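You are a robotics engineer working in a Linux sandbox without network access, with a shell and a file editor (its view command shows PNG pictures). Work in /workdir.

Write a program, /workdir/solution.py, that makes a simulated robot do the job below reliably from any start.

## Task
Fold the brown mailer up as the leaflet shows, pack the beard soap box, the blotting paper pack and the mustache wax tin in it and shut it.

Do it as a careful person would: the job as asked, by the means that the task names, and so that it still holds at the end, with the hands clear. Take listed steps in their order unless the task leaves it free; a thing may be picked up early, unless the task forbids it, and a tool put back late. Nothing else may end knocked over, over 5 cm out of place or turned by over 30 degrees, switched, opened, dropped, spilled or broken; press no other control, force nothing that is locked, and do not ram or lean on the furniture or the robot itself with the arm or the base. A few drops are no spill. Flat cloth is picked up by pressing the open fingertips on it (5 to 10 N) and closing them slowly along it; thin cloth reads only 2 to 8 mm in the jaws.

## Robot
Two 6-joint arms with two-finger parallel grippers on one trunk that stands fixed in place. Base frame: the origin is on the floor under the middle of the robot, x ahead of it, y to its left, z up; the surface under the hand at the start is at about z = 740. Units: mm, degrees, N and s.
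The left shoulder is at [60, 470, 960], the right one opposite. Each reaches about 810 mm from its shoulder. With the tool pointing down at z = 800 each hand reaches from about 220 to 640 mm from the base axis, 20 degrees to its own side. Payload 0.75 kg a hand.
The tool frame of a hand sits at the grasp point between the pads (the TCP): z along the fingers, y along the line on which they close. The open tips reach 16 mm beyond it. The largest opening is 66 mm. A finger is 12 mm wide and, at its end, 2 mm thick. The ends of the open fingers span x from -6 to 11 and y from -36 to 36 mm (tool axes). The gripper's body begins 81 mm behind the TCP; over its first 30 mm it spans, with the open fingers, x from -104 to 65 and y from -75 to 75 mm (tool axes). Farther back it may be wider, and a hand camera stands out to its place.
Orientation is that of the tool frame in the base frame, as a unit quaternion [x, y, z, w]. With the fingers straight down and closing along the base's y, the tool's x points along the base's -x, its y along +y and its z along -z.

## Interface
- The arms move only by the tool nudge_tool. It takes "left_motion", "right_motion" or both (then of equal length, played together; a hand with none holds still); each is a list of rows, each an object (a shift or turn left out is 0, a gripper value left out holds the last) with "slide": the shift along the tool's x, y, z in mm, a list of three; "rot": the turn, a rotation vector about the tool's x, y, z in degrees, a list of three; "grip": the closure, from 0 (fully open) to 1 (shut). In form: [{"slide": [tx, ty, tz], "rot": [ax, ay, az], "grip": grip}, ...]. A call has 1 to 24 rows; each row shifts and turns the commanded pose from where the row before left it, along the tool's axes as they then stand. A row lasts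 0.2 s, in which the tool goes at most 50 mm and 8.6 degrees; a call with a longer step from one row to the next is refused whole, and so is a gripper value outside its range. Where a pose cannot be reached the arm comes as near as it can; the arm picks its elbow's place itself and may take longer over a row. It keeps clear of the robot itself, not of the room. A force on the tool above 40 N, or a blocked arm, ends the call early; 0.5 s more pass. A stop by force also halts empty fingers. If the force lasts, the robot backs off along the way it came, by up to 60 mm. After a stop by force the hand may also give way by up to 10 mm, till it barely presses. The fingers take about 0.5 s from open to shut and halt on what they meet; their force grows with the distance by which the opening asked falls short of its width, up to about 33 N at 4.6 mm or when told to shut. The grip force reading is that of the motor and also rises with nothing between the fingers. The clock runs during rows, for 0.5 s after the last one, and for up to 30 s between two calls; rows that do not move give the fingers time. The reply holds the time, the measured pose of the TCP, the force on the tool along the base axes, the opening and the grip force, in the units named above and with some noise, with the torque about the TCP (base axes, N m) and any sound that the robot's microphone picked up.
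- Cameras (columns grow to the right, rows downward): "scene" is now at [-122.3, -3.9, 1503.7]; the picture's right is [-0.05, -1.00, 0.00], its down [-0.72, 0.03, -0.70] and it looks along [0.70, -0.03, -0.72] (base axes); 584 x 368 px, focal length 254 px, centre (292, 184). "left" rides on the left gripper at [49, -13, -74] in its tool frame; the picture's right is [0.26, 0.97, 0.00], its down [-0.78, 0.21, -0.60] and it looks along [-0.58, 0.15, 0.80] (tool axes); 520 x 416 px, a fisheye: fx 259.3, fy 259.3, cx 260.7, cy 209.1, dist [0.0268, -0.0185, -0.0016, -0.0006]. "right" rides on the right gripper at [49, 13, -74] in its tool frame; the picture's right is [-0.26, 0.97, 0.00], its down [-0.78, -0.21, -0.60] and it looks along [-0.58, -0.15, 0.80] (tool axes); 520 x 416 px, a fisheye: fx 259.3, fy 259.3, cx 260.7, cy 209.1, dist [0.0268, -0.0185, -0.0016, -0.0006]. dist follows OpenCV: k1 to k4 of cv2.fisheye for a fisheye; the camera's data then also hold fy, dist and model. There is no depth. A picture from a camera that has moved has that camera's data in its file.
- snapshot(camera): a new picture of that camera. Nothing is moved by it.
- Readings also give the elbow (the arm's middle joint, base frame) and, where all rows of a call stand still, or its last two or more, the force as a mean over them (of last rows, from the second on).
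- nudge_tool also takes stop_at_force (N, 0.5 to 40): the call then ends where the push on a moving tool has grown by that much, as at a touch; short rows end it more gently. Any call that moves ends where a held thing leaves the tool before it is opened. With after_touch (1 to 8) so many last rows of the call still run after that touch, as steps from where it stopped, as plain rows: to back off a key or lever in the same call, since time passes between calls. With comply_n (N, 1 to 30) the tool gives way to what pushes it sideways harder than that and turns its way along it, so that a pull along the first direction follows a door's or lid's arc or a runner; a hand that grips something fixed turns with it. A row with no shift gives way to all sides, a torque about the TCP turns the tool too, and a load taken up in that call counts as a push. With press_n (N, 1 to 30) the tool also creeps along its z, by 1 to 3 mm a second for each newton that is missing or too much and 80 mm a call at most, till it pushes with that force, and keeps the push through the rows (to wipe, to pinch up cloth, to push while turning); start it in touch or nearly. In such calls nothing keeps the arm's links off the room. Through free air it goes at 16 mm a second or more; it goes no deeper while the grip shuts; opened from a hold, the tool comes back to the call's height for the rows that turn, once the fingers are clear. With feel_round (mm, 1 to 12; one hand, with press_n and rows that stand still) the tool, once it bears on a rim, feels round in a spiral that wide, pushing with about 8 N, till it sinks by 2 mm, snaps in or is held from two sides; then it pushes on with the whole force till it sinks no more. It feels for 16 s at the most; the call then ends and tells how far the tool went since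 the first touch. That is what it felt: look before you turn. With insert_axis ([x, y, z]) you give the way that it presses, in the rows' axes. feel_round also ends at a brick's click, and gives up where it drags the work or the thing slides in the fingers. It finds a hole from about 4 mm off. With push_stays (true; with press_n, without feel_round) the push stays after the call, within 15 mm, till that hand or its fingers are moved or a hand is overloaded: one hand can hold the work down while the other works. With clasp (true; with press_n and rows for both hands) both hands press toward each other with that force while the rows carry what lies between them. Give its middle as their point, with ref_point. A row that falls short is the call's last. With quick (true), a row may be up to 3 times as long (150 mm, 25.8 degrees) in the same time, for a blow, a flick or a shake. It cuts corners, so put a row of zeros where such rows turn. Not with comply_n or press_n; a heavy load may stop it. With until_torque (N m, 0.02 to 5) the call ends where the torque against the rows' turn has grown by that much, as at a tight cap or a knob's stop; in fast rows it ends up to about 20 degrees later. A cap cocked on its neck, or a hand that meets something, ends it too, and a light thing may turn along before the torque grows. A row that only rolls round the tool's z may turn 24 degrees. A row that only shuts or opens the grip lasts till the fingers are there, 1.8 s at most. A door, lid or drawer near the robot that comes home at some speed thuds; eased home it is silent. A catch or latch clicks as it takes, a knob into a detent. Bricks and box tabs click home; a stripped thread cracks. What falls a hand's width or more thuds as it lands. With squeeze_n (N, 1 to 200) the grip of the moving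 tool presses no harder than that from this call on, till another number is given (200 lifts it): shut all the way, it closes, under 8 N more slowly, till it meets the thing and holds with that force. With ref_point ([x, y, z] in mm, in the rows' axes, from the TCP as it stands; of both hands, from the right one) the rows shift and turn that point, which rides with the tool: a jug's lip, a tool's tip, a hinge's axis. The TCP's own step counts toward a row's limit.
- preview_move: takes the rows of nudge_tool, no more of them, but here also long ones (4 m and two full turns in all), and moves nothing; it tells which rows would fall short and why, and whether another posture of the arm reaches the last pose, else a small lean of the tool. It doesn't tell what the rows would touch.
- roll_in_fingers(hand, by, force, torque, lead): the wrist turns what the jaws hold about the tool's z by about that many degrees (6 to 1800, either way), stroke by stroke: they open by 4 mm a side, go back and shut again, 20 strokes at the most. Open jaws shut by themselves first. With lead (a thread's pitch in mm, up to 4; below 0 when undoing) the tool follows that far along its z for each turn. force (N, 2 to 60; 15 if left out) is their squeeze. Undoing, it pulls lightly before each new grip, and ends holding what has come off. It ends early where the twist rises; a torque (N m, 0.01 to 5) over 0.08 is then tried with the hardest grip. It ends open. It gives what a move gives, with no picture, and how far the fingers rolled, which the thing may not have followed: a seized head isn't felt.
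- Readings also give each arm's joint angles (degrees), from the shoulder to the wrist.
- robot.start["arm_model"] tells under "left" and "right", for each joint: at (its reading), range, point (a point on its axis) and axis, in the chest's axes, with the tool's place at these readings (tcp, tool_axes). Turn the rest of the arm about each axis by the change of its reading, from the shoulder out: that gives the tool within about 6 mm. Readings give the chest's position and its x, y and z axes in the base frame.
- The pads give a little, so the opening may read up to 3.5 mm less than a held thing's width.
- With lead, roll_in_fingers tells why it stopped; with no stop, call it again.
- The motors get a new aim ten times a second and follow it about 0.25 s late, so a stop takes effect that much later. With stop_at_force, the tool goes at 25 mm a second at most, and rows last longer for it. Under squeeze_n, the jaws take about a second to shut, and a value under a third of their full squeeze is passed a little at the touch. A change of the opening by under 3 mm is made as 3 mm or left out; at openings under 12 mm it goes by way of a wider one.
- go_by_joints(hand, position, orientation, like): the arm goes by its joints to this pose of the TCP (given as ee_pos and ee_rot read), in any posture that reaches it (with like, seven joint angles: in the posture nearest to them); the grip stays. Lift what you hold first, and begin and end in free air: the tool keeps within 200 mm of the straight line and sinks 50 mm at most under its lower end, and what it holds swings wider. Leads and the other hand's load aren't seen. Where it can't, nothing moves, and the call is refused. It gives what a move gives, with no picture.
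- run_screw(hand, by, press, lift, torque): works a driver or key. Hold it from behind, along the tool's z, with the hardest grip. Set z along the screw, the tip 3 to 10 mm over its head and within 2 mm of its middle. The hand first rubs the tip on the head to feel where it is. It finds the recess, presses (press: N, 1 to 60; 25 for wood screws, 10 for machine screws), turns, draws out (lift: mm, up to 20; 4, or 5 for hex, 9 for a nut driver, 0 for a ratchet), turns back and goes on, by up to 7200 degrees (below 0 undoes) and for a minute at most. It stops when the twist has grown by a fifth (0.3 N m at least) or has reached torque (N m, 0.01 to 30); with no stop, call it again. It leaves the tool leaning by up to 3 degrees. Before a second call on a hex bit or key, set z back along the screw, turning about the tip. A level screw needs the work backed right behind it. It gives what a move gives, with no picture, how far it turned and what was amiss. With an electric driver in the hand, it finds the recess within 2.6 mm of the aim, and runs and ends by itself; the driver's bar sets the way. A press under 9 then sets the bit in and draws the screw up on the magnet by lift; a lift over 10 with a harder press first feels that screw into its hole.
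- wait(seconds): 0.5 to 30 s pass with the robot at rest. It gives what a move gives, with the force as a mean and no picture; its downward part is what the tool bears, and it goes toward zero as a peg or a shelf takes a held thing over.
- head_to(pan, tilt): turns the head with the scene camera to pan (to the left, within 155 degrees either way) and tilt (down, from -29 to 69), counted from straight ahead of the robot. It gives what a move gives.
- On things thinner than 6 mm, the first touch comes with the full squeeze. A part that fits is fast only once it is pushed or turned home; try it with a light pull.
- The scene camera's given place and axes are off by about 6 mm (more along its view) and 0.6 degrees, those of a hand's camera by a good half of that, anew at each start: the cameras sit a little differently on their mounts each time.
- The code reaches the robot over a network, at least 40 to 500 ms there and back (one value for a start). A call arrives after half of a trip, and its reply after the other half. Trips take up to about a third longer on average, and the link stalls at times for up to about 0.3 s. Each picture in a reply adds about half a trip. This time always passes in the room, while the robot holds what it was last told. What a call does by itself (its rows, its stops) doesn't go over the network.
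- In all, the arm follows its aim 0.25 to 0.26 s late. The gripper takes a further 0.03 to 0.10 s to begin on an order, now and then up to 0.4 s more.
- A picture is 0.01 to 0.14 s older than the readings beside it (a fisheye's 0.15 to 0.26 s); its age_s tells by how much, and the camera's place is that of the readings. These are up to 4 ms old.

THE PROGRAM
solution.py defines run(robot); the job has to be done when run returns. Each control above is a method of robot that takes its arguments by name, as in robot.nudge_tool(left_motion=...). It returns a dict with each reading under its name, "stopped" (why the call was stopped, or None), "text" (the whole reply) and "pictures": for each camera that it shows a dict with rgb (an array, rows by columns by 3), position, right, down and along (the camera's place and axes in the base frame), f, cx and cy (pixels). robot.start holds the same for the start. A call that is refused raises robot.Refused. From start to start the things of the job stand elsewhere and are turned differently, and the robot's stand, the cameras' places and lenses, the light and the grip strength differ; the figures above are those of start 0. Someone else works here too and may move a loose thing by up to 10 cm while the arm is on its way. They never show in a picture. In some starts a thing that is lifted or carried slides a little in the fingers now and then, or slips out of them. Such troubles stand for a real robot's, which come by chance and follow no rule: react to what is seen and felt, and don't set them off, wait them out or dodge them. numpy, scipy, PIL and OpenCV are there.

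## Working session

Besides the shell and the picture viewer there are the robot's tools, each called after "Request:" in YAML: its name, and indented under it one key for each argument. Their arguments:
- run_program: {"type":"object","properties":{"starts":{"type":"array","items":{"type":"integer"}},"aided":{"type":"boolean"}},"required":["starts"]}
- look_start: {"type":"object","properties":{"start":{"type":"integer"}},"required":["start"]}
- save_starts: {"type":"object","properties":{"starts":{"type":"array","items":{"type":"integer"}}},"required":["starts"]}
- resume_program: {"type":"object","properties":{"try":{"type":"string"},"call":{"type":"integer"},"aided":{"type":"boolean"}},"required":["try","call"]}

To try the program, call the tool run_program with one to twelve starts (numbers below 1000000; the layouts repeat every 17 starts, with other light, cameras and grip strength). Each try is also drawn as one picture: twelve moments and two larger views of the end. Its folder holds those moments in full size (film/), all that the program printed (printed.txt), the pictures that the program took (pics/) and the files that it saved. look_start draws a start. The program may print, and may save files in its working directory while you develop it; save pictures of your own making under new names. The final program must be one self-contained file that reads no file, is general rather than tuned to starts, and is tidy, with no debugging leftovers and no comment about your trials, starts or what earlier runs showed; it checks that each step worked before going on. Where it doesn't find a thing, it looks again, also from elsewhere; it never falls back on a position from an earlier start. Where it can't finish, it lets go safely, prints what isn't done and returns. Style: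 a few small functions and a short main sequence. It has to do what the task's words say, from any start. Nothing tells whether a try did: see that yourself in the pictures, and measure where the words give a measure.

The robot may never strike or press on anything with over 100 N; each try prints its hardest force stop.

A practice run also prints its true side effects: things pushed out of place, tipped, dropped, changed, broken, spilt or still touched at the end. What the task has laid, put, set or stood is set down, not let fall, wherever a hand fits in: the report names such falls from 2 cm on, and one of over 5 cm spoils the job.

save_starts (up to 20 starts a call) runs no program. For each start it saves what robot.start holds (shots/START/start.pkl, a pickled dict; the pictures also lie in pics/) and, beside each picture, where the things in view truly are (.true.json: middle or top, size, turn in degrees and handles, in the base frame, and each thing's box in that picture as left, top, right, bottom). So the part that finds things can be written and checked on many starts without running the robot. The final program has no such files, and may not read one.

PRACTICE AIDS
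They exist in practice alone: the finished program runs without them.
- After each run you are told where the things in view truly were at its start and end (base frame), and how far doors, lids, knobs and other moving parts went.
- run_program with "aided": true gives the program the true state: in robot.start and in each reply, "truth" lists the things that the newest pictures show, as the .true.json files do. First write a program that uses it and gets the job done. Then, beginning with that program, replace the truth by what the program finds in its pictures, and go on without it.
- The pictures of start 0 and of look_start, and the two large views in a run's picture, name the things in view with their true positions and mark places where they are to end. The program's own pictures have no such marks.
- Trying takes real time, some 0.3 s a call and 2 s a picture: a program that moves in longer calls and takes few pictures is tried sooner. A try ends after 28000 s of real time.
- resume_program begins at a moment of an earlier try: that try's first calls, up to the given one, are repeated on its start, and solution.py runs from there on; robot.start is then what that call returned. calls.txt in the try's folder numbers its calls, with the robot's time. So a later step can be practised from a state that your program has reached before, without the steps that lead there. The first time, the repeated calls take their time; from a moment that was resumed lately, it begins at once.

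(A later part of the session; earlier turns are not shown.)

```bash
cd /workdir; cat src/80_steps.py
```

```text
# ---------------------------------------------------------------- folding

BENCH = (362, 10)


def drag(rig, hands, centre):
    """Slide the mailer to a place and square it, a fingertip on each flat side wall."""
    for hand in hands:
        hand.hold((-10, 125), (180, 30, 90), 9)
    start, paths = rig.belief.box(), {hand.name: [] for hand in hands}
    for x in np.linspace(rig.belief.x[Belief.BOX], [*centre, 0, 0, 0, 0], 6)[1:]:
        rig.belief.x[Belief.BOX] = x
        for hand in hands:
            tip = apply(hand.arm.way.tool, TIP)
            shift = apply(rig.belief.box() @ inv(start), tip) - tip
            paths[hand.name].append(hand.arm.way.shifted(shift, force=hand.arm.way.force + 4 * unit(shift) - 2 * UP))
    rig.move(paths, step=6)
    mark(rig, f'drag{centre[0]}')
    rig.belief.loosen(6, 2)
    rig.move({hand.name: [hand.arm.way.shifted(0 * UP), hand.arm.way.shifted(60 * UP)] for hand in hands})


def braced(holder, force):
    """The holding hand's waypoint, set against a push on the mailer."""
    return holder.arm.way.shifted(0 * UP, force=holder.arm.way.force[2] * UP - 0.55 * force * (1, 1, 0))


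def push(hand, holder, ways, step=8.0):
    hand.rig.move({hand.name: ways, holder.name: [braced(holder, w.force) for w in ways]}, step)
    watch(hand, holder)


def force_home(hand, holder, way, limit=22.0):
    """Bear down until the fingertip is as deep as the waypoint, or presses with the limit."""
    want, normal = apply(way.tool, TIP), unit(way.force)
    for _ in range(12):
        push(hand, holder, [way], step=4)
        short = (want - hand.arm.tip()) @ normal
        if short < 0.7 or hand.arm.force[2] > limit:
            break
        way = way.shifted(-min(short, 2.0) * UP, force=way.force)
    hand.rig.pause(6)
    watch(hand, holder)


def released(angle):
    """Where a crease comes to rest after it has been folded so far."""
    return 0.63 * angle - 7


def pry(hand, holder, panel, edge, inward, heading, shape, angles, force, base="floor"):
    """Lift a flat panel with one upright finger against its cut edge; shape(angle) gives the hinge angles.

    The first stroke holds by friction alone and leaves the edge a little up; the second gets under it."""
    rig, edge, inward = hand.rig, np.array([*edge, 0.0]), unit([*inward, 0])
    outward = np.degrees(np.arctan2(-inward[1], -inward[0]))

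    def way(point, force=0.0):
        return hand.way(point, (heading, 6, outward), OPENING, finger, force * inward)

    def stage(angle, depth, force):
        point = hand.spot(panel, edge, shape(angle), base)
        return way(point + (level - min(depth, point[2] / 2)) * UP - (force == 0) * 6 * inward, force)

    def stroke(top, depth):
        hand.go(stage(0, 0, 0.1), stage(0, 0, 2), step=2)
        push(hand, holder, [stage(0, 0, force)])
        push(hand, holder, [stage(a, depth, force if a < 30 else 0.55 * force) for a in np.linspace(0, top, 9)[1:]], step=5)
        rig.pause(3)
        watch(hand, holder)

    def find_table():
        hand.go(way(outside + 9 * UP))
        rig.feel(hand.name, way(outside + 4 * UP), 2.0)
        return hand.tip(finger)[2] + 0.4

    finger, outside = np.sign(wrap(heading - outward)), edge - 5 * inward
    hand.swing(way(outside + 60 * UP))
    hand.go(way(outside + 25 * UP))
    rig.belief.loosen(3, 1)
    rig.look(hand.name)
    level = find_table()
    stroke(angles[0], 0)
    push(hand, holder, [stage(t * angles[0], 0, 0) for t in (1, 0.6, 0.3)], step=10)
    level = find_table()
    stroke(angles[1], 10)
    mark(rig, 'pry ' + panel)


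def break_back(rig, left, right):
    WATCH[:] = "back", "front"
    right.hold((88, 0), (180, 35, 90), 16)
    pry(left, right, "front", (-119.4, 25), (1, 0), -90, lambda a: {"back": a, "front": min(7, 0.4 * a)}, (23, 52), 8, "back")
    push(left, right, [left.arm.way.shifted(left.along(v)) for v in ((-20, 0, -10), (-65, 0, -50))], step=10)
    left.leave((-15, 0, 70))
    right.leave((0, 20, 90))
    rig.belief.expect({"back": 25}, 5)
    mark(rig, 'broken')


def fold_front(rig, left, right):
    def way(angle, pushing=1):
        frame = fold({"front": angle})["front"]
        edge = left.spot("front", (-119.4, 42, -1.4), {"front": angle})
        normal, down = (frame[:3, 2], frame[:3, 0]) if angle > 90 else (np.array([1, 0, 0]), -UP)
        stance = -90, np.interp(angle, (45, 100), (6, 20)), np.interp(angle, (45, 75), (180, 100))
        return left.way(edge + 10 * down, stance, OPENING, 1, pushing * 4.5 * normal)

    WATCH[:] = "front", "back", "left front ear"
    right.hold((12, 3), (-90, 30, 60), 22, (0, 0, 110))
    survey(rig)
    pry(left, right, "front", (-119.4, 42), (1, 0), -90, lambda a: {"front": a}, (26, 45), 13)
    push(left, right, [way(a) for a in range(55, 146, 10)], step=10)
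    force_home(left, right, way(153))
    push(left, right, [way(a, 0) for a in range(140, 75, -15)], step=12)
    left.leave((-15, 10, 60))
    right.leave((0, 20, 110))
    rig.belief.expect({"front": released(153)}, 4)
    rig.belief.loosen(4, 2)
    survey(rig)
    mark(rig, 'front')


def fold_back(rig, left, right):
    """Swing the lid over with a level finger under the tuck flap, then slide down it and press on the back wall."""
    def way(angle, reach=245, pushing=1):
        angles = {"back": angle, "lid": pushing * np.interp(reach, (120, 245), (0, 7))}
        lean = min(np.interp(angle, (25, 50), (74, 80)), np.interp(reach, (170, 245), (40, 80)))
        toward = np.interp(angle, (25, 50), (14, 0)) + np.interp(reach, (105, 245), (70, 90))
        point = reach, np.interp(reach, (105, 245), (30, 60)), np.interp(reach, (170, 245), (-3.5, -10))
        force = pushing * 200 / (reach - FLOOR_U) * fold(angles)["lid"][:3, 2]
        return left.way(left.spot("lid", point, angles), (np.interp(angle, (40, 130), (95, 160)), lean, toward), force=force)

    WATCH[:] = "back", "lid", "front", "left back ear"
    right.hold((-10, 147), (180, 38, 90), 20)
    start = rig.belief.angles()["back"] - 6
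    left.swing(way(start, pushing=0).shifted(left.along((0, 100, 10))))
    left.go(way(start, pushing=0))
    push(left, right, [way(a) for a in np.linspace(start, 130, 10)[1:]], step=10)
    push(left, right, [way(130, reach) for reach in (220, 195, 170, 140, 105)], step=6)
    force_home(left, right, way(151, 105))
    push(left, right, [way(131, reach, 0.3) for reach in (105, 145, 195)] + [way(a, pushing=0) for a in range(125, 75, -12)], step=10)
    left.leave((0, 100, 0))
    right.leave((0, 30, 40))
    rig.belief.expect({"back": released(150), "lid": 0}, 4)
    rig.belief.loosen(5, 3)
    survey(rig)
    mark(rig, 'back')


EAR_STANCE = {"front": ((200, 55, 90), (200, 55, 77)), "back": ((-20, 55, 90), (0, 55, 103))}


def fold_ear(hand, holder, wall):
    """Push an ear round its hinge, low down, where the push hardly bends its wall."""
    ear, end = f"left {wall} ear", np.sign(PANELS[wall][1][0])

    def way(angle, pushing=1):
        angles = {wall: 87, ear: angle}
        point = hand.spot(ear, (75 * end, 131, -3 - 3 * abs(np.cos(np.radians(angle)))), angles)
        stance = [np.interp(angle, (60, 140), pair) for pair in zip(*EAR_STANCE[wall])]
        return hand.way(point, stance, force=pushing * 1.8 * fold(angles)[ear][:3, 2])

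    WATCH[:] = f"{hand.name} {wall} ear", wall
    start = way(-10, 0).shifted(hand.along((40 * end, -10, 0)))
    hand.swing(start.shifted(hand.along((0, 80, 70))))
    hand.go(start)
    push(hand, holder, [way(a) for a in range(-10, 151, 16)], step=10)
    hand.rig.pause(5)
    watch(hand, holder)
    push(hand, holder, [way(a, 0) for a in range(135, 74, -15)], step=12)
    hand.shift((0, 90, 70))
    hand.rig.belief.expect({f"{hand.name} {wall} ear": 88}, 8)


def square_back(hand, holder):
    """Push the back wall upright again by its lid's wing: the ears' creases have drawn it open."""
    ways = [hand.way(hand.spot("lid", (182, 122, -6), {"back": a}), (0, 55, 85)) for a in (65, 85, 97)]
    WATCH[:] = "front", "back", "lid"
    hand.swing(ways[0].shifted(hand.along((0, 80, 70))))
    hand.go(ways[0])
    push(hand, holder, ways[1:], step=6)
    hand.rig.settle(hand.name, 2.0)
    watch(hand, holder)
    hand.go(ways[0])
    hand.shift((0, 80, 70))


def fold_ears(rig, hand, holder, last):
    holder.clamp()
    survey(rig)
    fold_ear(hand, holder, "back")
    if last:
        square_back(hand, holder)
    fold_ear(hand, holder, "front")
    hand.leave()
    if not last:
        holder.unclamp()
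    survey(rig)
    mark(rig, 'ears ' + hand.name)


def side_shape(outer, curl):
    top = np.interp(curl, (25, 50, 135), (4, 16, 98))
    return {"left outer": outer, "left top": top, "left inner": curl - top}


def rolling(hand, outer, curl, reach, pushing=1):
    """A fingertip on the inner wall, so far from its crease; the other finger comes up to the outer wall."""
    angles = side_shape(outer, curl)
    point = hand.spot("left inner", (SU, 163.1 + reach, -2), angles)
    lean, gap = np.interp(curl, (135, 155), (10, 0)), np.interp(curl, (135, 155), (OPENING, 50))
    force = np.interp(curl, (20, 35), (0.4, 1)) * 150 / (reach + 5) * fold(angles)["left inner"][:3, 2]
    force[1] = min(force[1], np.interp(curl, (60, 100), (0, -1.5)))
    return hand.way(point, (0, lean, 90), gap, 1, pushing * force)


def raise_side(rig, hand, holder):
    def prying(angle):
        curl = np.interp(angle, (0, 28, 70), (0, 28, 42))
        return {"left outer": np.interp(angle, (0, 28, 70), (0, 5, 35)), "left top": 0.3 * curl, "left inner": 0.7 * curl}

    def raising(outer):
        edge = hand.spot("left inner", (SU, 225.3, -1.4), {"left outer": outer, "left top": 10, "left inner": 28})
        return hand.way(edge - 12 * UP, (0, 6, 90), np.interp(outer, (40, 80), (OPENING, 25)), -1, (0, -2, 0))

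    WATCH[:] = [f"{hand.name} {n}" for n in ("outer", "top", "inner", "front ear", "back ear")] + ["front", "back"]
    rig.press(holder.name, 20)
    pry(hand, holder, "left inner", (SU, 225.3), (0, -1), 0, prying, (22, 70), 10)
    push(hand, holder, [raising(a) for a in (45, 58, 70, 80, 90)])
    rig.pause(3)
    push(hand, holder, [hand.arm.way.shifted(hand.along(v)) for v in ((0, 20, 10), (0, 90, 30), (0, 150, 30))], step=15)
    hand.go(rolling(hand, 45, 15, 50, 0).shifted(hand.along((0, 20, 0))))
    mark(rig, 'raised ' + hand.name)


def roll_side(rig, hand, holder):
    """Roll the inner wall over the ears, pushing close to the creases first so that the wall's top bends too."""
    WATCH[:] = [f"{hand.name} {n}" for n in ("outer", "top", "inner", "front ear", "back ear")] + ["front", "back"]
    stages = [(a, 22, 50) for a in (50, 70, 90)] + [(90, 25, 17)]
    stages += [(90, c, np.interp(c, (110, 156), (17, 58))) for c in (45, 60, 80, 100, 115, 130, 140, 148, 156)]
    for stage in stages:
        push(hand, holder, [rolling(hand, *stage)], step=8)
    mark(rig, 'rolled ' + hand.name)


def latch_side(rig, hand, holder):
    """Squeeze the rolled wall together and draw the inner wall down until both its tabs have clicked."""
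    WATCH[:] = [f"{hand.name} {n}" for n in ("outer", "top", "inner")]
    clicks = rig.clicks
    for height in (10, 30, 20, 35):
        if height > 10:
            hand.go(hand.way(np.array([SU, 89, height]), (0, 0, 90), 24))
        rig.grip(hand.name, 0)
        watch(hand, holder)
        top = hand.tip()[2]
        for force in range(8, 40, 4):
            hand.go(hand.arm.way.shifted(0 * UP, force=-force * UP))
            if hand.tip()[2] < top - 3 or hand.arm.force[2] > 29:
                break
        watch(hand, holder)
        hand.shift((0, 0, 0))
        rig.grip(hand.name, 24)
        watch(hand, holder)
        if rig.clicks >= clicks + 2:
            break
    else:
        raise Unfinished(f"the tabs of the {hand.name} wall did not click")
    hand.leave((0, 0, 100))
    holder.unclamp()
    survey(rig)
    mark(rig, 'side ' + hand.name)


def seat_side(rig, hand):
    """Bear on the top of a side wall until its tabs are home."""
    WATCH[:] = [f"{hand.name} {n}" for n in ("outer", "top", "inner", "front ear", "back ear")] + ["front", "back"]
    way = hand.way(np.array([-28, 87, 72]), (-90, 10, 90), 14)
    hand.swing(way.shifted(50 * UP))
    hand.go(way.shifted(4 * UP))
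    rig.settle(hand.name)
    rig.feel(hand.name, way, 3.0)
    for force in (12, 20, 30):
        rig.press(hand.name, force)
        watch(hand, hand)
    rig.pause(3)
    watch(hand, hand)
    hand.leave((0, 0, 60))
    survey(rig)
    mark(rig, 'seated ' + hand.name)


# ---------------------------------------------------------------- shutting

def fold_tuck(hand, holder):
    """Take the tuck flap by its corner and turn it about its crease."""
    upright = hand.rig.belief.angles()
    grasp = hand.way(hand.spot("tuck", (252, 52, 0), upright), (TUCK_HEADING, 60, 90), 30)
    back = -60 * grasp.tool[:3, 2]

    def way(angle, gap, out=0.0):
        return hand.carried(grasp.shifted(out * back, gap), "tuck", upright, {"back": 90, "tuck": angle})

    WATCH[:] = "back", "lid", "tuck"
    hand.swing(grasp.shifted(back))
    hand.go(grasp)
    hand.rig.settle(hand.name, 1.5)
    hand.rig.grip(hand.name, 4)
    for a in range(15, 121, 15):
        push(hand, holder, [way(a, 4)], step=10)
    hand.rig.pause(5)
    push(hand, holder, [way(a, 4) for a in (100, 85, 70)], step=10)
    hand.rig.grip(hand.name, 30)
    hand.go(way(70, 30, 1))
    hand.leave()
    hand.rig.belief.expect({"tuck": 62}, 8)
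    mark(hand.rig, 'tuck')


def fold_wing(hand, holder):
    def way(angle, pushing=1):
        angles = {"back": 89, "lid": pushing * np.interp(angle, (0, 30, 90, 150), (0, 7, 0, -4)), "left wing": angle}
        point = hand.spot("left wing", (168, 125, -3 - 3 * abs(np.cos(np.radians(angle)))), angles)
        stance = [np.interp(angle, (60, 140), pair) for pair in zip(*WING_STANCE)]
        return hand.way(point, stance, force=pushing * 3 * fold(angles)["left wing"][:3, 2])

    WATCH[:] = "back", "lid", "tuck", hand.name + " wing"
    start = way(-10, 0).shifted(hand.along((15, 0, 0)))
    hand.swing(start.shifted(hand.along((0, 90, 60))))
    hand.go(start)
    for a in range(0, 161, 16):
        push(hand, holder, [way(a)], step=10)
    hand.rig.pause(5)
    watch(hand, holder)
    push(hand, holder, [way(a, 0) for a in range(140, 74, -15)], step=12)
    hand.leave((0, 90, 50))
    hand.rig.belief.expect({hand.name + " wing": 92}, 8)
    mark(hand.rig, 'wing ' + hand.name)


def shut_lid(hand, holder):
    """One fingertip on the tuck flap and one on the lid bring the lid down with the flap inside the front wall."""
    def way(lid, tuck, on_lid, on_tuck, push=(0, 0)):
        angles = {"back": 89.5, "lid": lid, "tuck": tuck}
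        rear, front = hand.spot("lid", (229 - on_lid, 30, -1.4), angles), hand.spot("tuck", (229 + on_tuck, 30, -1.4), angles)
        u, _, z = rear - front
        tilt = np.degrees(np.arctan2(z, u))
        stance = -90, np.hypot(tilt, 22), np.degrees(np.arctan2(22, -tilt))
        return hand.way((rear + front) / 2, stance, np.hypot(u, z), force=(push[0], 0, -push[1]))

    def landing(lid, force):
        point = hand.spot("lid", (175, 30, -1.4), {"back": 89.5, "lid": lid, "tuck": 180 - lid})
        return hand.way(point, (-90, 22, 90), OPENING, LID_FINGER, (0, 0, -force))

    def tipping(tuck, force):
        point = hand.spot("tuck", (229 + 42, 30, -1.4), {"back": 89.5, "lid": 0, "tuck": tuck})
        return hand.way(point, (-90, 22, 90), OPENING, -LID_FINGER, (0, 0, -force))

    WATCH[:] = "back", "lid", "tuck", "left wing", "right wing", "front"
    hand.swing(tipping(55, 0).shifted(30 * UP))
    for w in [tipping(55, 0), tipping(80, 2), tipping(100, 3), way(3, 116, 20, 42, (0, 3)), way(15, 116, 27, 41, (-2, 4)), way(30, 116, 35, 39, (-1, 5)),
              way(45, 116, 43, 37, (0, 6)), way(55, 116, 48, 35, (1, 6)), way(63, 116, 52, 31, (2, 6)), way(72, 110, 54, 24, (2, 6)),
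              landing(76, 5), landing(83, 6), landing(90, 8), landing(91, 14)]:
        push(hand, holder, [w], step=6)
    hand.rig.pause(5)
    watch(hand, holder)
    hand.shift((0, 0, 60))
    watch(hand, holder)
    hand.rig.pause(20)
    watch(hand, holder)
    mark(hand.rig, 'shut')


TUCK_HEADING = -90
LID_FINGER = -1
WING_STANCE = (-20, 55, 90), (0, 55, 103)
SU = -8
WATCH = []
```

```bash
cd /workdir; cat dev/rec.py dev/build.py dev/lib.py dev/ss dev/d.py dev/dd dev/de dev/view.py; cat dev/e16.py dev/e17.py dev/e18.py dev/e19.py
```

```text
import pickle as _pk, traceback as _tb
np.set_printoptions(precision=1,suppress=True,linewidth=170)
class Rec:
    def __init__(s,robot):
        s._r=robot; s.start=robot.start; s.Refused=robot.Refused; s.log=[]; s.n=0; s.truth={}; s._add('start',{},robot.start)
    def _add(s,m,kw,r):
        d={k:v for k,v in r.items() if k not in('pictures',)}
        d['pictures']={}
        for c,p in r.get('pictures',{}).items():
            d['pictures'][c]={k:v for k,v in p.items() if k!='rgb'}
            d['pictures'][c]['png']=cv2.imencode('.png',p['rgb'])[1].tobytes()
        s.log.append((m,kw,d)); s.last=r
    def note(s,tag,**kw): s.log.append(('note',dict(tag=tag,call=s.n,**kw),{}))
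    def __getattr__(s,m):
        f=getattr(s._r,m)
        def g(**kw):
            r=f(**kw); s.n+=1; s._add(m,kw,r)
            for l in r.get('text','').split('\n'):
                if 'click' in l or 'thud' in l or 'sound' in l or 'crack' in l: say('SOUND',l[:120])
            return r
        return g
REC=[None]
def note(tag,**kw): REC[0].note(tag,**kw)
_upd=Belief.update
def _update(s,name,picture,*a,**k):
    x0,c0=s.x.copy(),s.cov.copy(); r=_upd(s,name,picture,*a,**k); note('fit',name=name,x0=x0,cov0=c0,x=s.x.copy(),share=r,args=a,edges=s.edges); return r
Belief.update=_update
_mv=Rig.move
def _move(s,paths,*a,**k):
    try: _mv(s,paths,*a,**k)
    finally:
        for h in paths:
            A=s.arms[h]; note('moved',h=h,want=A.way.tool,tool=A.tool(),q=A.q.copy(),qd=s.belief.joints(h,A.way.tool),qc=inverse(h,A.command),heading=A.heading.copy(),trim=A.trim.copy(),force=A.way.force,ft=s.reply[h+'_ft_force'],box=s.belief.box())
Rig.move=_move
def say(*a): note('say',text=' '.join(str(x) for x in a))
def short(n): return n[13:].replace('lid wing','wing').replace('wall top','top').replace(' wall','').replace(' flap','')
def truth(rig,cam='scene',tag=''):
    R=REC[0]; T=[]
    for c in cam.split():
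        t=rig.robot.snapshot(camera=c).get('truth') or []; T+=t.get('things',t) if isinstance(t,dict) else t
    d={short(t['name']):t['now'] for t in T if 'now' in t}; b=[(*t['centre'],wrap(t['yaw']+90),t['tilt']) for t in T if t['name']=='brown mailer'][:1]
    bel=rig.belief.angles(); sh=lambda k:k.replace('left ','L').replace('right ','R').replace(' ear','E')
    note('state',label=tag,angles={**bel,**d},box=pose(rz(b[0][3]),np.add(b[0][:3],(0,0,.4))) if b else rig.belief.box(),**{h:(a.tool(),a.gap) for h,a in rig.arms.items()})
    say('T',tag,' '.join(f'{sh(k)} {d[k]:.0f}'+(f'({bel[k]:.0f})' if abs(bel[k]-d[k])>2.5 and SHOW_BELIEF else '') for k in HINGES if k in d and (abs(d[k])>1.5 or SHOW_BELIEF and abs(bel[k])>3)),'| box',*[f'{v:.0f}' for v in (b[0] if b else ())],'bel',rig.belief.x[Belief.BOX][[0,1,5]],'F',*[np.round(a.force).astype(int) for a in rig.arms.values()]); return d
SHOW_BELIEF=False
def mark(rig,label,cam='scene'):
    truth(rig,cam,label); checkpoint(rig,label)
def where(rig,h,finger=0,tag=''):
    A=rig.arms[h]; B=inv(rig.belief.box())
    say(tag,h,'tip',apply(B,A.tip(finger)),'want',apply(B@A.way.tool,TIP+(0,finger*A.way.gap/2,0)),'gap',A.gap,'F',rig.reply[h+'_ft_force'],[l for l in rig.reply['text'].split('\n') if 'sound' in l or 'hear' in l])
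def checkpoint(rig,name):
    import base64
    st=dict(x=rig.belief.x,cov=rig.belief.cov,arms={h:{k:(v.__dict__ if k=='way' else v) for k,v in a.__dict__.items() if k!='belief'} for h,a in rig.arms.items()},extra={k:v for k,v in rig.__dict__.items() if k not in('robot','belief','arms','reply','seen')})
    note('checkpoint',name=name,state=_pk.dumps(st))
def restore(rig):
    st=_pk.loads(STATE); rig.belief.x,rig.belief.cov=st['x'],st['cov']; rig.__dict__.update(st['extra']); rig.reply=rig.robot.start
    for h,d in st['arms'].items():
        w=d.pop('way'); rig.arms[h].__dict__.update(d); rig.arms[h].way=Way(w['tool'],w['gap'],w['force'])
def run(robot):
    REC[0]=r=Rec(robot)
    try: main(r)
    except Exception as e: say('ERR',[f'{f.name}:{f.lineno}' for f in _tb.extract_tb(e.__traceback__)][1:],repr(e)[:200])
    finally: _pk.dump(r.log,open('log.pkl','wb'))
def now(rig,*names):
    t=rig.robot.last.get('truth') or []; d={short(x['name']):x['now'] for x in t if 'now' in x}; return [d.get(n) for n in names]
def survey(rig,*cams):
    """stand-in: hinge angles from the truth, the pose from the pictures"""
    names=('scene',*cams); P=[]; d={}
    for c in names:
        r=rig.robot.snapshot(camera=c); P.append(Picture(r['pictures'][c])); d.update({short(t['name']):t['now'] for t in r['truth'] if 'now' in t})
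        b=[t for t in r['truth'] if t['name']=='brown mailer']
        if b: box=b[0]
    note('survey',angles=dict(d),prior=rig.belief.angles(),box=box,x=rig.belief.x.copy(),cov=rig.belief.cov.copy(),names=names)
    rig.belief.expect(d,0.3)
    if np.hypot(*(rig.belief.x[Belief.BOX][:2]-box['centre'][:2]))>8: rig.belief.x[Belief.BOX][:2]=box['centre'][:2]; rig.belief.x[53]=wrap(box['yaw']+90); say('JUMPED')
    say('shares',*[round(rig.belief.update(c,p,(7,4,3,2) if c=='scene' else (12,7,4,3)),2) for c,p in zip(names,P)])
def watch(hand,holder):
    w=hand.arm.way; B=inv(hand.rig.belief.box()); want=apply(B@w.tool,TIP)*hand.mirror
    say(*['-' if a is None else f'{a:.0f}' for a in now(hand.rig,*WATCH)],'| want',want.round().astype(int),'off',hand.tip()-want,'gap',round(hand.arm.gap),'F',(hand.arm.force*hand.mirror).round().astype(int),holder.arm.force.round().astype(int))
"""build.py exp.py [run start checkpoint]: make solution.py for an experiment; prints what resume_program needs"""
import sys,glob,pickle
s=''.join(open(f).read() for f in sorted(glob.glob('/workdir/src/[0-8]*.py')))
s+=open('/workdir/dev/rec.py').read()+'\n'+open(sys.argv[1]).read()
if len(sys.argv)>2:
    d=glob.glob(f'/workdir/runs/{int(sys.argv[2]):03d}_start{sys.argv[3]}')[0]
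    L=pickle.load(open(d+'/log.pkl','rb')); c=[kw for m,kw,r in L if m=='note' and kw['tag']=='checkpoint' and kw['name']==sys.argv[4]][int(sys.argv[5]) if len(sys.argv)>5 else -1]
    total=sum(m not in('note','start') for m,_,_ in L); lines=open(d+'/calls.txt').read().strip().split('\n'); last=int(lines[-1].split()[0])
    s+=f'\nSTATE={c["state"]!r}\nRESUME={sys.argv[4]!r}\n'; print('resume',d,'call',c['call']+last-total)
else: s+='\nSTATE=None\nRESUME=None\n'
compile(s,'solution.py','exec'); open('/workdir/solution.py','w').write(s)
import glob,pickle,json,sys,os
for _f in sorted(glob.glob('/workdir/src/[0-8]*.py')): exec(compile(open(_f).read(),_f,'exec'))
sys.path.insert(0,'/workdir/dev')
from lib0 import sheet,load,pics
def overlay(p,edges=None,camera=None,angles=None,s=2):
    im=cv2.resize(p['rgb'],None,fx=s,fy=s,interpolation=cv2.INTER_CUBIC)
    if camera is not None:
        P=Picture(p); poses=fold(angles)
        for n in NAMES:
            o=np.array(PANELS[n][3],float); o=np.vstack([np.linspace(a,b,8) for a,b in zip(o,np.roll(o,-1,0))])
            c=apply(inv(camera)@poses[n],np.c_[o,np.zeros(len(o))]); q=(P.project(c)+.5)*s-.5
            if c[:,2].min()>5: cv2.polylines(im,[(q*4).astype(np.int32)],True,(0,120,255),1,cv2.LINE_AA,2)
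    if edges is not None:
        for a,g,h in zip(edges['at'],edges['agree'],edges['hidden']):
            cv2.circle(im,tuple((((a+.5)*s-.5)*4).astype(int)),5,(0,255,0) if g else (120,120,120) if h else (255,0,0),-1,cv2.LINE_AA,2)
    return im
TRUE=np.load('/workdir/dev/true_poses.npy')
def mpose(x,y,yaw): return pose(rz(yaw),[x,y,TABLE+CARD/2])
def true_pose(st): x,y,a=TRUE[st%17]; return mpose(x,y,a+90)
def rpose(r,h): return pose(Rotation.from_quat(r[h+'_ee_rot']).as_matrix(),r[h+'_ee_pos'])
def plot(series,path='/tmp/a.png',cols=3,size=(420,300)):
    """series: list of (title,[(x,y),...])"""
    ims=[]
    for title,cs in series:
        im=np.full((size[1],size[0],3),255,np.uint8); X=np.concatenate([c[0] for c in cs]); Y=np.concatenate([c[1] for c in cs])
        x0,x1,y0,y1=X.min(),X.max()+1e-9,Y.min(),Y.max()+1e-9
        f=lambda x,y:(int(45+(x-x0)/(x1-x0)*(size[0]-60)),int(size[1]-25-(y-y0)/(y1-y0)*(size[1]-55)))
        for t in np.linspace(0,1,5):
            x,y=x0+t*(x1-x0),y0+t*(y1-y0); cv2.line(im,f(x,y0),f(x,y1),(225,225,225)); cv2.line(im,f(x0,y),f(x1,y),(225,225,225))
            cv2.putText(im,f'{x:.3g}',(f(x,y0)[0]-15,size[1]-8),0,.35,(0,0,0)); cv2.putText(im,f'{y:.3g}',(2,f(x0,y)[1]),0,.35,(0,0,0))
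        for (x,y),col in zip(cs,[(0,0,200),(200,0,0),(0,150,0),(200,120,0),(150,0,150),(0,150,150)]*3):
            pts=[f(a,b) for a,b in zip(x,y)]; cv2.polylines(im,[np.array(pts)],False,col,1,cv2.LINE_AA)
            for p in pts: cv2.circle(im,p,2,col,-1)
        ims.append(im)
    sheet(ims,path,cols,labels=[s[0] for s in series])
#!/bin/bash
python3 /workdir/dev/show.py "$@" | sed 's/np.float64//g'
exec(open('/workdir/dev/dry.py').read()); RESUME=None; exec(open(sys.argv[1]).read())
rig=Dry(globals().get("START",(378,0,0)),globals().get("ANGLES",{})); left,right=Hand(rig,'left'),Hand(rig,'right')
steps(rig,left,right)
rig.report(5)
if len(sys.argv)>2: rig.show(eval(sys.argv[2]),eval(sys.argv[3]) if len(sys.argv)>3 else ((200,30),(90,10)))
#!/bin/bash
python3 /workdir/dev/d.py "$@" | sed 's/[lr]:\(tip\|f\)[+-]\/\(tuck\) [0-9]*@[0-9]*,\? \?//g' | grep -v '^ *$'
#!/bin/bash
/workdir/dev/dd "$@" | sed 's/[lr]:\(tip\|f\)[+-]\/\([LR]\(front ear\|back ear\|inner\|top\|outer\)\|front\) [0-9]*@[0-9]*,\? \?//g' | grep -v '^ *$'
"""view.py run start labels(comma) [az,el;az,el] [scale] [centre]: render true states; label@cam shows the snapshot"""
exec(open('/workdir/dev/dry.py').read())
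L=load(int(sys.argv[1]),sys.argv[2]); labels=sys.argv[3].split(',')
views=[tuple(map(float,v.split(','))) for v in (sys.argv[4] if len(sys.argv)>4 else '200,30').split(';')]
scale=float(sys.argv[5]) if len(sys.argv)>5 else .85; centre=eval(sys.argv[6]) if len(sys.argv)>6 else (0,0,70)
S={}; last={}
for m,kw,r in L:
    if m=='snapshot': last.update(r['pictures'])
    if m=='note' and kw['tag']=='state': S[kw['label']]=dict(kw,pics=dict(last))
ims=[];lab=[]
for l in labels:
    if '@' in l:
        l,c=l.split('@'); p=S[l]['pics'][c]
        if c=='scene':
            P=Picture(p); u,v=P.project(apply(inv(P.pose)@S[l]['box'],(0,0,50))).astype(int); u=np.clip(u,80,504); v=np.clip(v,66,302); ims.append(cv2.resize(p['rgb'][v-66:v+66,u-80:u+80],(400,330),interpolation=cv2.INTER_CUBIC))
        else: ims.append(cv2.resize(p['rgb'],(412,330),interpolation=cv2.INTER_AREA))
        lab.append(l)
    else:
        for a,e in views: ims.append(draw(S[l],a,e,scale=scale,centre=centre)); lab.append(l)
sheet(ims,cols=min(4,len(ims)) if len(ims)!=6 else 3,labels=lab)
START=(363,-20,0); ANGLES={'back':88,'front':94,'left front ear':-40,'right front ear':-40,'left back ear':-14,'right back ear':-14}
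def steps(rig,left,right):
    fold_ears(rig,right,left,False); fold_ears(rig,left,right,True); roll_side(rig,left,right); left.clamp(); survey(rig); roll_side(rig,right,left)
def main(robot):
    rig=Rig(robot); restore(rig); left,right=Hand(rig,'left'),Hand(rig,'right')
    rig.belief.expect(ANGLES,1); rig.belief.x[48:50]=363,-23; rig.belief.loosen(3,1); survey(rig)
    steps(rig,left,right)
START=(363,-28,0); ANGLES={'back':88,'front':90,'left front ear':89,'right front ear':97,'left back ear':90,'right back ear':89}
def steps(rig,left,right):
    if RESUME is None: right.clamp(); raise_side(rig,left,right); roll_side(rig,left,right)
    latch_side(rig,left,right); left.clamp(); survey(rig); raise_side(rig,right,left); roll_side(rig,right,left); latch_side(rig,right,left); seat_side(rig,right)
def main(robot):
    rig=Rig(robot); restore(rig); left,right=Hand(rig,'left'),Hand(rig,'right')
    steps(rig,left,right)
def main(robot):
    rig=Rig(robot); restore(rig); hand,holder=Hand(rig,'left'),Hand(rig,'right')
    WATCH[:] = [f"{hand.name} {n}" for n in ("outer", "top", "inner")]
    def w(gap,z,v=90,force=(0,0,0)): return hand.way(np.array([SU,v,z]),(0,0,90),gap,force=force)
    def g(t): say(t,now(rig,*WATCH),'grip',rig.reply['left_grip_force'],rig.arms['left'].gap,'tip',hand.tip(),'F',hand.arm.force)
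    def sq(n): rig.take(robot.nudge_tool(left_motion=[{'grip':1.0}],squeeze_n=n)); hand.arm.way.gap=0
    rig.grip('left',0); g('shut')
    sq(4); g('light'); rig.pause(3); g('light+3')
    hand.go(w(0,6,87),step=1); g('light down')
    sq(200); rig.grip('left',20); hand.go(w(20,36,87)); g('up')
    rig.grip('left',0); g('shut')
    for z,f in ((33,4),(30,8),(26,12),(22,16),(18,20),(14,20)):
        hand.go(w(0,z,87,(0,0,-f)),step=2); g(f'down {z}')
    hand.go(hand.arm.way.shifted(0*UP)); g('relax')
    rig.grip('left',20); g('open'); rig.pause(10); g('open+10')
    mark(rig,'opened')
START=(360,-30,0); ANGLES={'back':89,'front':90,**{f'{h} {n}':90 for h in SIDE for n in ('outer','top','inner','front ear','back ear')}}
def steps(rig,left,right):
    if RESUME in (None,'seated right'):
        right.hold_ridge(); survey(rig); fold_tuck(left,right); right.leave((0,30,50)); survey(rig)
        right.clamp(20,20,10); survey(rig); fold_wing(left,right); right.unclamp(); survey(rig)
        left.clamp(20,20,10); survey(rig); fold_wing(right,left); left.unclamp(); survey(rig); mark(rig,'wings')
    right.hold_ridge(); survey(rig); mark(rig,'held')
    shut_lid(left,right); right.leave((0,30,50))
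def main(robot):
    rig=Rig(robot); restore(rig); left,right=Hand(rig,'left'),Hand(rig,'right')
    steps(rig,left,right); survey(rig); mark(rig,'end')
```

```bash
cd /workdir; cat dev/dry.py; ls runs | tail -50; ls runs/041* ; ls shots shots/15 shots/15/pics
```

```text
"""Dry run: a fake robot that follows the waypoints, with clearances to the card, table, platform and other hand."""
exec(open('/workdir/dev/lib.py').read())
from scipy.spatial import ConvexHull,cKDTree
from scipy.ndimage import distance_transform_edt as edt
def bx(x,y,z): return np.array([(a,b,c) for a in x for b in y for c in z],float)
FING=np.array([(x,y,16.5) for x in(-1.5,7.5) for y in(0,2)]+[(-25,y,-43) for y in(0,25)]+[(19,0,-30),(19,21,-30),(27,1,-50),(27,25,-50)]+[(x,y,-72) for x in(-19,19) for y in(6.5,25)],float)
def hulls(hand,gap):
    s=SIDE[hand]
    return {'f+':FING+(0,gap/2,0),'f-':(FING+(0,gap/2,0))*(1,-1,1),'rail':bx((-17,17),(-74,74),(-72,-97)),'d405':bx((-112,-65),(-35,35),(-97,-137)),
      'motor':bx((-65,12),(-20,20),(-97,-135)),'eye':bx((43,67),(-13*s-12,-13*s+12),(-70,-94)),'stalk':bx((17,45),(-13*s-6,-13*s+6),(-80,-97)),'wrist':bx((-35,35),(-35,35),(-135,-230))}
def surf(V,d):
    H=ConvexHull(V); out=[]
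    for t in V[H.simplices]:
        n=int(max(np.linalg.norm(t-np.roll(t,1,0),axis=1))/d)+1
        out+=[t[0]+(t[1]-t[0])*i/n+(t[2]-t[0])*j/n for i in range(n+1) for j in range(n+1-i)]
    out=np.array(out); _,k=np.unique(np.round(out/d*1.3),axis=0,return_index=True); return np.vstack([out[k],V])
_C={}
def cloud(hand,gap):
    key=(hand,round(gap))
    if key not in _C:
        d={}
        for n,V in hulls(hand,round(gap)).items():
            p=surf(V,2.5 if n[0]=='f' else 5)
            if n[0]=='f': d['tip'+n[1]]=p[p[:,2]>6]; d[n]=p[p[:,2]<=6]
            else: d[n]=p
        _C[key]=(list(d),np.vstack(list(d.values())),np.concatenate([[k]*len(p) for k,p in enumerate(d.values())]))
    return _C[key]
def _sd(n):
    m=np.zeros((1000,1200),np.uint8); cv2.fillPoly(m,[np.round((np.array(PANELS[n][3])+(300,250))*16).astype(np.int32)],1,shift=3); return (edt(m==0)/2).astype(np.float32)
SD={n:_sd(n) for n in NAMES}
def panel_dist(n,T,P):
    p=apply(inv(T),P); c=np.round((p[:,:2]+(300,250))*2).astype(int); cc=np.clip(c,0,(1199,999))
    return np.hypot(SD[n][cc[:,1],cc[:,0]]+np.abs(c-cc).sum(1)/2,np.maximum(np.abs(p[:,2])-CARD/2,0))
def clearances(state,hand):
    """{(part, thing): distance}"""
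    tool,gap=state[hand]; names,P,lab=cloud(hand,gap); P=apply(tool,P); out={}
    def add(thing,d):
        if d.min()<14:
            for k in np.unique(lab[d<14]): out[names[k],thing]=d[lab==k].min()
    poses=fold(state['angles'])
    for n in NAMES:
        T=state['box']@poses[n]
        if n!='floor' and abs(T[2,2]-1)<1e-4 and abs(T[2,3]-741.4)<.5: continue
        add(n,panel_dist(n,T,P))
    add('table',P[:,2]-TABLE); add('platform',np.hypot(np.maximum(P[:,0]-175,0),np.maximum(np.abs(P[:,2]-825)-9,0)))
    t2,g2=state[OTHER[hand]]
    if np.linalg.norm(t2[:3,3]-tool[:3,3])<420:
        d=cKDTree(apply(t2,cloud(OTHER[hand],g2)[1][::3])).query(P,distance_upper_bound=45)[0]; add('other+25',d-25)
    return out
def draw(state,az=200,el=30,size=(400,330),scale=0.85,centre=(0,0,70)):
    R=ry(el)@rz(-az); B=inv(state['box']); faces=[]
    poses=fold(state['angles'])
    for n in NAMES:
        o=np.array(PANELS[n][3],float); T=poses[n]; faces.append((apply(T,np.c_[o,0*o[:,0]]),np.array([205,160,105]),T[:3,2],-500 if abs(T[2,2]-1)<1e-3 and abs(T[2,3])<.5 else 0))
    for h in SIDE:
        tool,gap=state[h]
        for V in hulls(h,gap).values():
            V=apply(B@tool,V); H=ConvexHull(V)
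            for t,e in zip(V[H.simplices],H.equations):
                if (R@e[:3])[0]>0: faces.append((t,np.array([90,110,170] if h=='left' else [90,160,110]),e[:3],0))
    im=np.full((size[1],size[0],3),250,np.uint8); zb=np.full(im.shape[:2],-1e9); yy,xx=np.mgrid[:size[1],:size[0]]
    for V,col,n,bias in faces:
        p=(V-centre)@R.T; q=np.c_[size[0]/2+p[:,1]*scale,size[1]/2-p[:,2]*scale]; nn=R@n
        if abs(nn[0])<1e-3: nn[0]=1e-3
        m=np.zeros(im.shape[:2],np.uint8); pts=[np.round(q*4).astype(np.int32)]; cv2.fillPoly(m,pts,1,shift=2)
        if len(V)>3: cv2.polylines(m,pts,True,2,1,shift=2)
        w=np.nonzero(m); dep=np.clip(p[0,0]-(nn[1]*(xx[w]-q[0,0])-nn[2]*(yy[w]-q[0,1]))/scale/nn[0],p[:,0].min(),p[:,0].max()); ok=dep>zb[w]
        w=(w[0][ok],w[1][ok]); zb[w]=dep[ok]; im[w]=(col*(0.65+0.35*abs(n@unit([-.3,.5,.8]))))[None]*np.where(m[w]==2,.5,1)[:,None]
    return im
class Dry(Rig):
    def __init__(s,box=(300,0,0),angles={}):
        s.belief=Belief(); s.belief.x[s.belief.BOX]=box[0],box[1],0,0,0,box[2]; s.belief.expect(angles,1); s.states=[]; s.label=''; s.base='floor'
        s.arms={h:Arm(h,s.belief,s._reply({k:home(k) for k in SIDE})) for h in SIDE}
    def _reply(s,ways):
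        r={}
        for h,w in ways.items(): r.update({h+'_ee_rot':Rotation.from_matrix(w.tool[:3,:3]).as_quat(),h+'_ee_pos':w.tool[:3,3],h+'_finger_gap':w.gap,h+'_ft_force':[0,0,0]})
        return r
    def move(s,paths,step=20):
        for ways in zip(*paths.values()):
            starts=[s.arms[h].way for h in paths]; n=max(s.row_count(a,b,8) for a,b in zip(starts,ways)); a0=s.belief.angles(); a1=dict(a0)
            for w in ways: a1.update(getattr(w,'angles',{})); s.base=getattr(w,'base',s.base)
            for t in np.arange(1,n+1)/n:
                for h,a,b in zip(paths,starts,ways): s.arms[h].way=a.toward(b,t)
                s.states.append(dict(label=s.label,moving=list(paths),end=t==1,angles=(A:={k:a0[k]+(a1[k]-a0[k])*t for k in a0}),box=s.belief.box()@inv(fold(A)[s.base]),**{h:(s.arms[h].way.tool,s.arms[h].way.gap) for h in SIDE}))
            s.belief.expect(a1,1)
        s.take(s._reply({h:s.arms[h].way for h in SIDE}))
    def settle(s,*a,**k): pass
    def press(s,*a,**k): pass
    def pause(s,t): pass
    clicks=0
    def grip(s,hand,gap): s.clicks+=1; s.go(hand,s.arms[hand].way.shifted(0*UP,gap)); return gap
    def look(s,*a,**k): return 1
    def feel(s,hand,way,force,direction=-UP,*a,**k):
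        s.go(hand,way); return way
    def report(s,limit=8,only=None):
        for label in dict.fromkeys(st['label'] for st in s.states):
            if only and not any(label.startswith(o) for o in only): continue
            worst={}; Q={h:[] for h in SIDE}
            for i,st in enumerate(s.states):
                if st['label']!=label: continue
                for h in SIDE:
                    q=inverse(h,st[h][0]); w=np.linalg.norm(apply(st[h][0],(0,0,-HAND))-shoulder(h))
                    if h in st['moving']: Q[h].append([w,*q])
                    for (part,thing),d in clearances(st,h).items():
                        k=(h[0]+':'+part,thing)
                        if d<limit and d<worst.get(k,(99,))[0]-.01: worst[k]=(d,i)
            ids=[i for i,st in enumerate(s.states) if st['label']==label]
            txt=f'{label} [{ids[0]}-{ids[-1]}]'
            for h,q in Q.items():
                if q: q=np.array(q); txt+=f' {h[0]}: reach {q[:,0].max():.0f} j2 {q[:,2].max():.0f} roll {q[:,4].min():.0f}..{q[:,4].max():.0f} bend {q[:,5].min():.0f}..{q[:,5].max():.0f} twist {q[:,6].min():.0f}..{q[:,6].max():.0f}'+(' ELBOW' if q[:,3].max()>172 else '')
            print(txt); w=[f'{k[0]}/{k[1].replace("left ","L").replace("right ","R")} {d:.0f}@{i}' for k,(d,i) in worst.items() if not(k[1] in('table','floor') and d>-1.5 and ('tip' in k[0] or d>2 and ':f' in k[0]))]
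            if w: print('    ',', '.join(w))
    def show(s,ids,views=((200,30),),cols=4,**k): sheet([draw(s.states[i],a,e,**k) for a,e in views for i in ids],cols=cols,labels=list(ids)*len(views))
_last=[None]; _spot=Hand.spot; _way=Hand.way
def _spot2(s,panel,point,angles,base='floor'): _last[0]=dict(angles,base=base); return _spot(s,panel,point,angles,base)
Hand.spot=_spot2
def _way2(s,*a,**k):
    w=_way(s,*a,**k)
    if _last[0] is not None: w.base=_last[0].pop('base'); w.angles={n.replace('left',s.name):v for n,v in _last[0].items()}; _last[0]=None
    return w
Hand.way=_way2
_car=Hand.carried
def _car2(s,way,panel,b,a):
    w=_car(s,way,panel,b,a); w.angles=a; return w
Hand.carried=_car2
def mark(rig,label,*a,**k): rig.label=f'{label}#{len(rig.states)}'
def say(*a): pass
def survey(rig,*a,**k): rig.base='floor'
def now(*a): return []
def joint_margin(hand,tool):
    q=inverse(hand,tool); w=np.linalg.norm(apply(tool,(0,0,-HAND))-shoulder(hand))
    return min((590-w)/2,2*(66-q[1]),q[4]-20,170-abs(q[3]),170-abs(q[5]),(170-q[2]))
def search(rig,ids,hand,points,headings=range(-180,180,15),leans=(0,15,25,35,45),towards=(45,60,75,90,105,120,135),gap=0,top=8,skip=('tip',)):
    """the best stances for a hand that stands still through these states"""
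    H=Hand(rig,hand); out=[]
    for p in points:
        for hd in headings:
            for ln in leans:
                for tw in (towards if ln else (90,)):
                    w=_way(H,np.array([*p,1.4][:3],float),(hd,ln,tw),gap); jm=joint_margin(hand,w.tool)
                    if jm<0: continue
                    worst=(14,'')
                    for i in ids:
                        st=dict(rig.states[i]); st[hand]=(w.tool,gap)
                        for (part,thing),d in clearances(st,hand).items():
                            if thing in('table','floor') and part[:-1] in('tip','f'): d=14 if d>1 or part[0]=='t' else 0
                            if thing=='other+25': d+=10
                            if d<worst[0]: worst=(d,f'{part}/{thing}@{i}')
                        if worst[0]<1: break
                    out.append((round(min(worst[0],jm/1.5),1),round(jm),tuple(p),(hd,ln,tw),worst[1]))
    for o in sorted(out,key=lambda o:(-o[0],-o[1]))[:top]: print(*o)
def _score(a):
    H,states,stance,panel,gap,finger,other=_S[0],_S[1],a,*_S[2:]
    out=[]
    for angles,point in states:
        w=_way(H,np.array(point,float),stance,gap,finger); jm=joint_margin(H.name,w.tool)/1.5
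        if jm<0: out.append((jm,'joints')); continue
        st=dict(angles={**H.rig.belief.angles(),**angles},box=H.rig.belief.box()); st[H.name]=(w.tool,gap); st[OTHER[H.name]]=other
        worst=(min(14,jm),'joints' if jm<14 else '')
        for (part,thing),d in clearances(st,H.name).items():
            if part[:-1]=='tip' and thing in panel: continue
            if part[:-1]=='f' and thing in panel: d=5*d+3
            if thing=='other+25': d+=10
            if d<worst[0]: worst=(d,f'{part}/{thing}')
        out.append(worst)
    return out
_S=[]
def stances(H,states,panel,gap=0,finger=0,headings=range(-180,180,20),leans=(25,40,55),towards=(60,75,90,105,120),top=6):
    """states: (angles, tip point). Prints the best constant stances and the best that change evenly."""
    import multiprocessing as mp, itertools
    O=H.rig.arms[OTHER[H.name]].way; _S[:]=H,states,panel,gap,finger,(O.tool,O.gap)
    G=list(itertools.product(headings,leans,towards))
    with mp.Pool(os.cpu_count()) as p: R=p.map(_score,G,8)
    D=np.array([[d for d,_ in r] for r in R]); G=np.array(G,float)
    for k in np.argsort(-D.min(1)-.01*D.mean(1))[:top]: print('const',G[k],D[k].round(0),R[k][D[k].argmin()][1])
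    n=len(states); tree=cKDTree(G); res=[]
    for i in np.nonzero(D[:,0]>4)[0]:
        js=np.nonzero((D[:,-1]>4)&(np.abs(G-G[i])<=(80,30,45)).all(1))[0]
        if len(js):
            d=np.array([D[tree.query(G[i]+(G[js]-G[i])*t/(n-1))[1],t] for t in range(n)]).T; sc=d.min(1)+.05*d.mean(1)-.004*np.abs(G[js]-G[i]).sum(1); b=sc.argmax(); res.append((sc[b],G[i],G[js[b]],d[b].round(0)))
    for r in sorted(res,key=lambda r:-r[0])[:top]: print('even',*r[1:])
def watch(*a): pass
002_start9
003_start0
004_start0
005_start0
005_start1
005_start15
006_start15
007_start15
008_start15
009_start15
010_start15
011_start15
012_start15
013_start15
014_start15
015_start15
016_start15
017_start15
018_start15
019_start15
020_start15
021_start15
022_start15
023_start15
024_start15
025_start15
026_start15
027_start15
028_start15
029_start15
030_start15
031_start15
032_start15
033_start15
034_start15
035_start15
036_start15
037_start15
038_start15
039_start15
040_start15
041_start15
calls.txt
film
film.png
log.pkl
pics
printed.txt
solution.py
shots:
0
1
10
11
12
13
14
15
16
2
3
4
5
6
7
8
9

shots/15:
pics
start.pkl

shots/15/pics:
000_left.json
000_left.png
000_left.true.json
000_right.json
000_right.png
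000_right.true.json
000_scene.json
000_scene.png
000_scene.true.json
```

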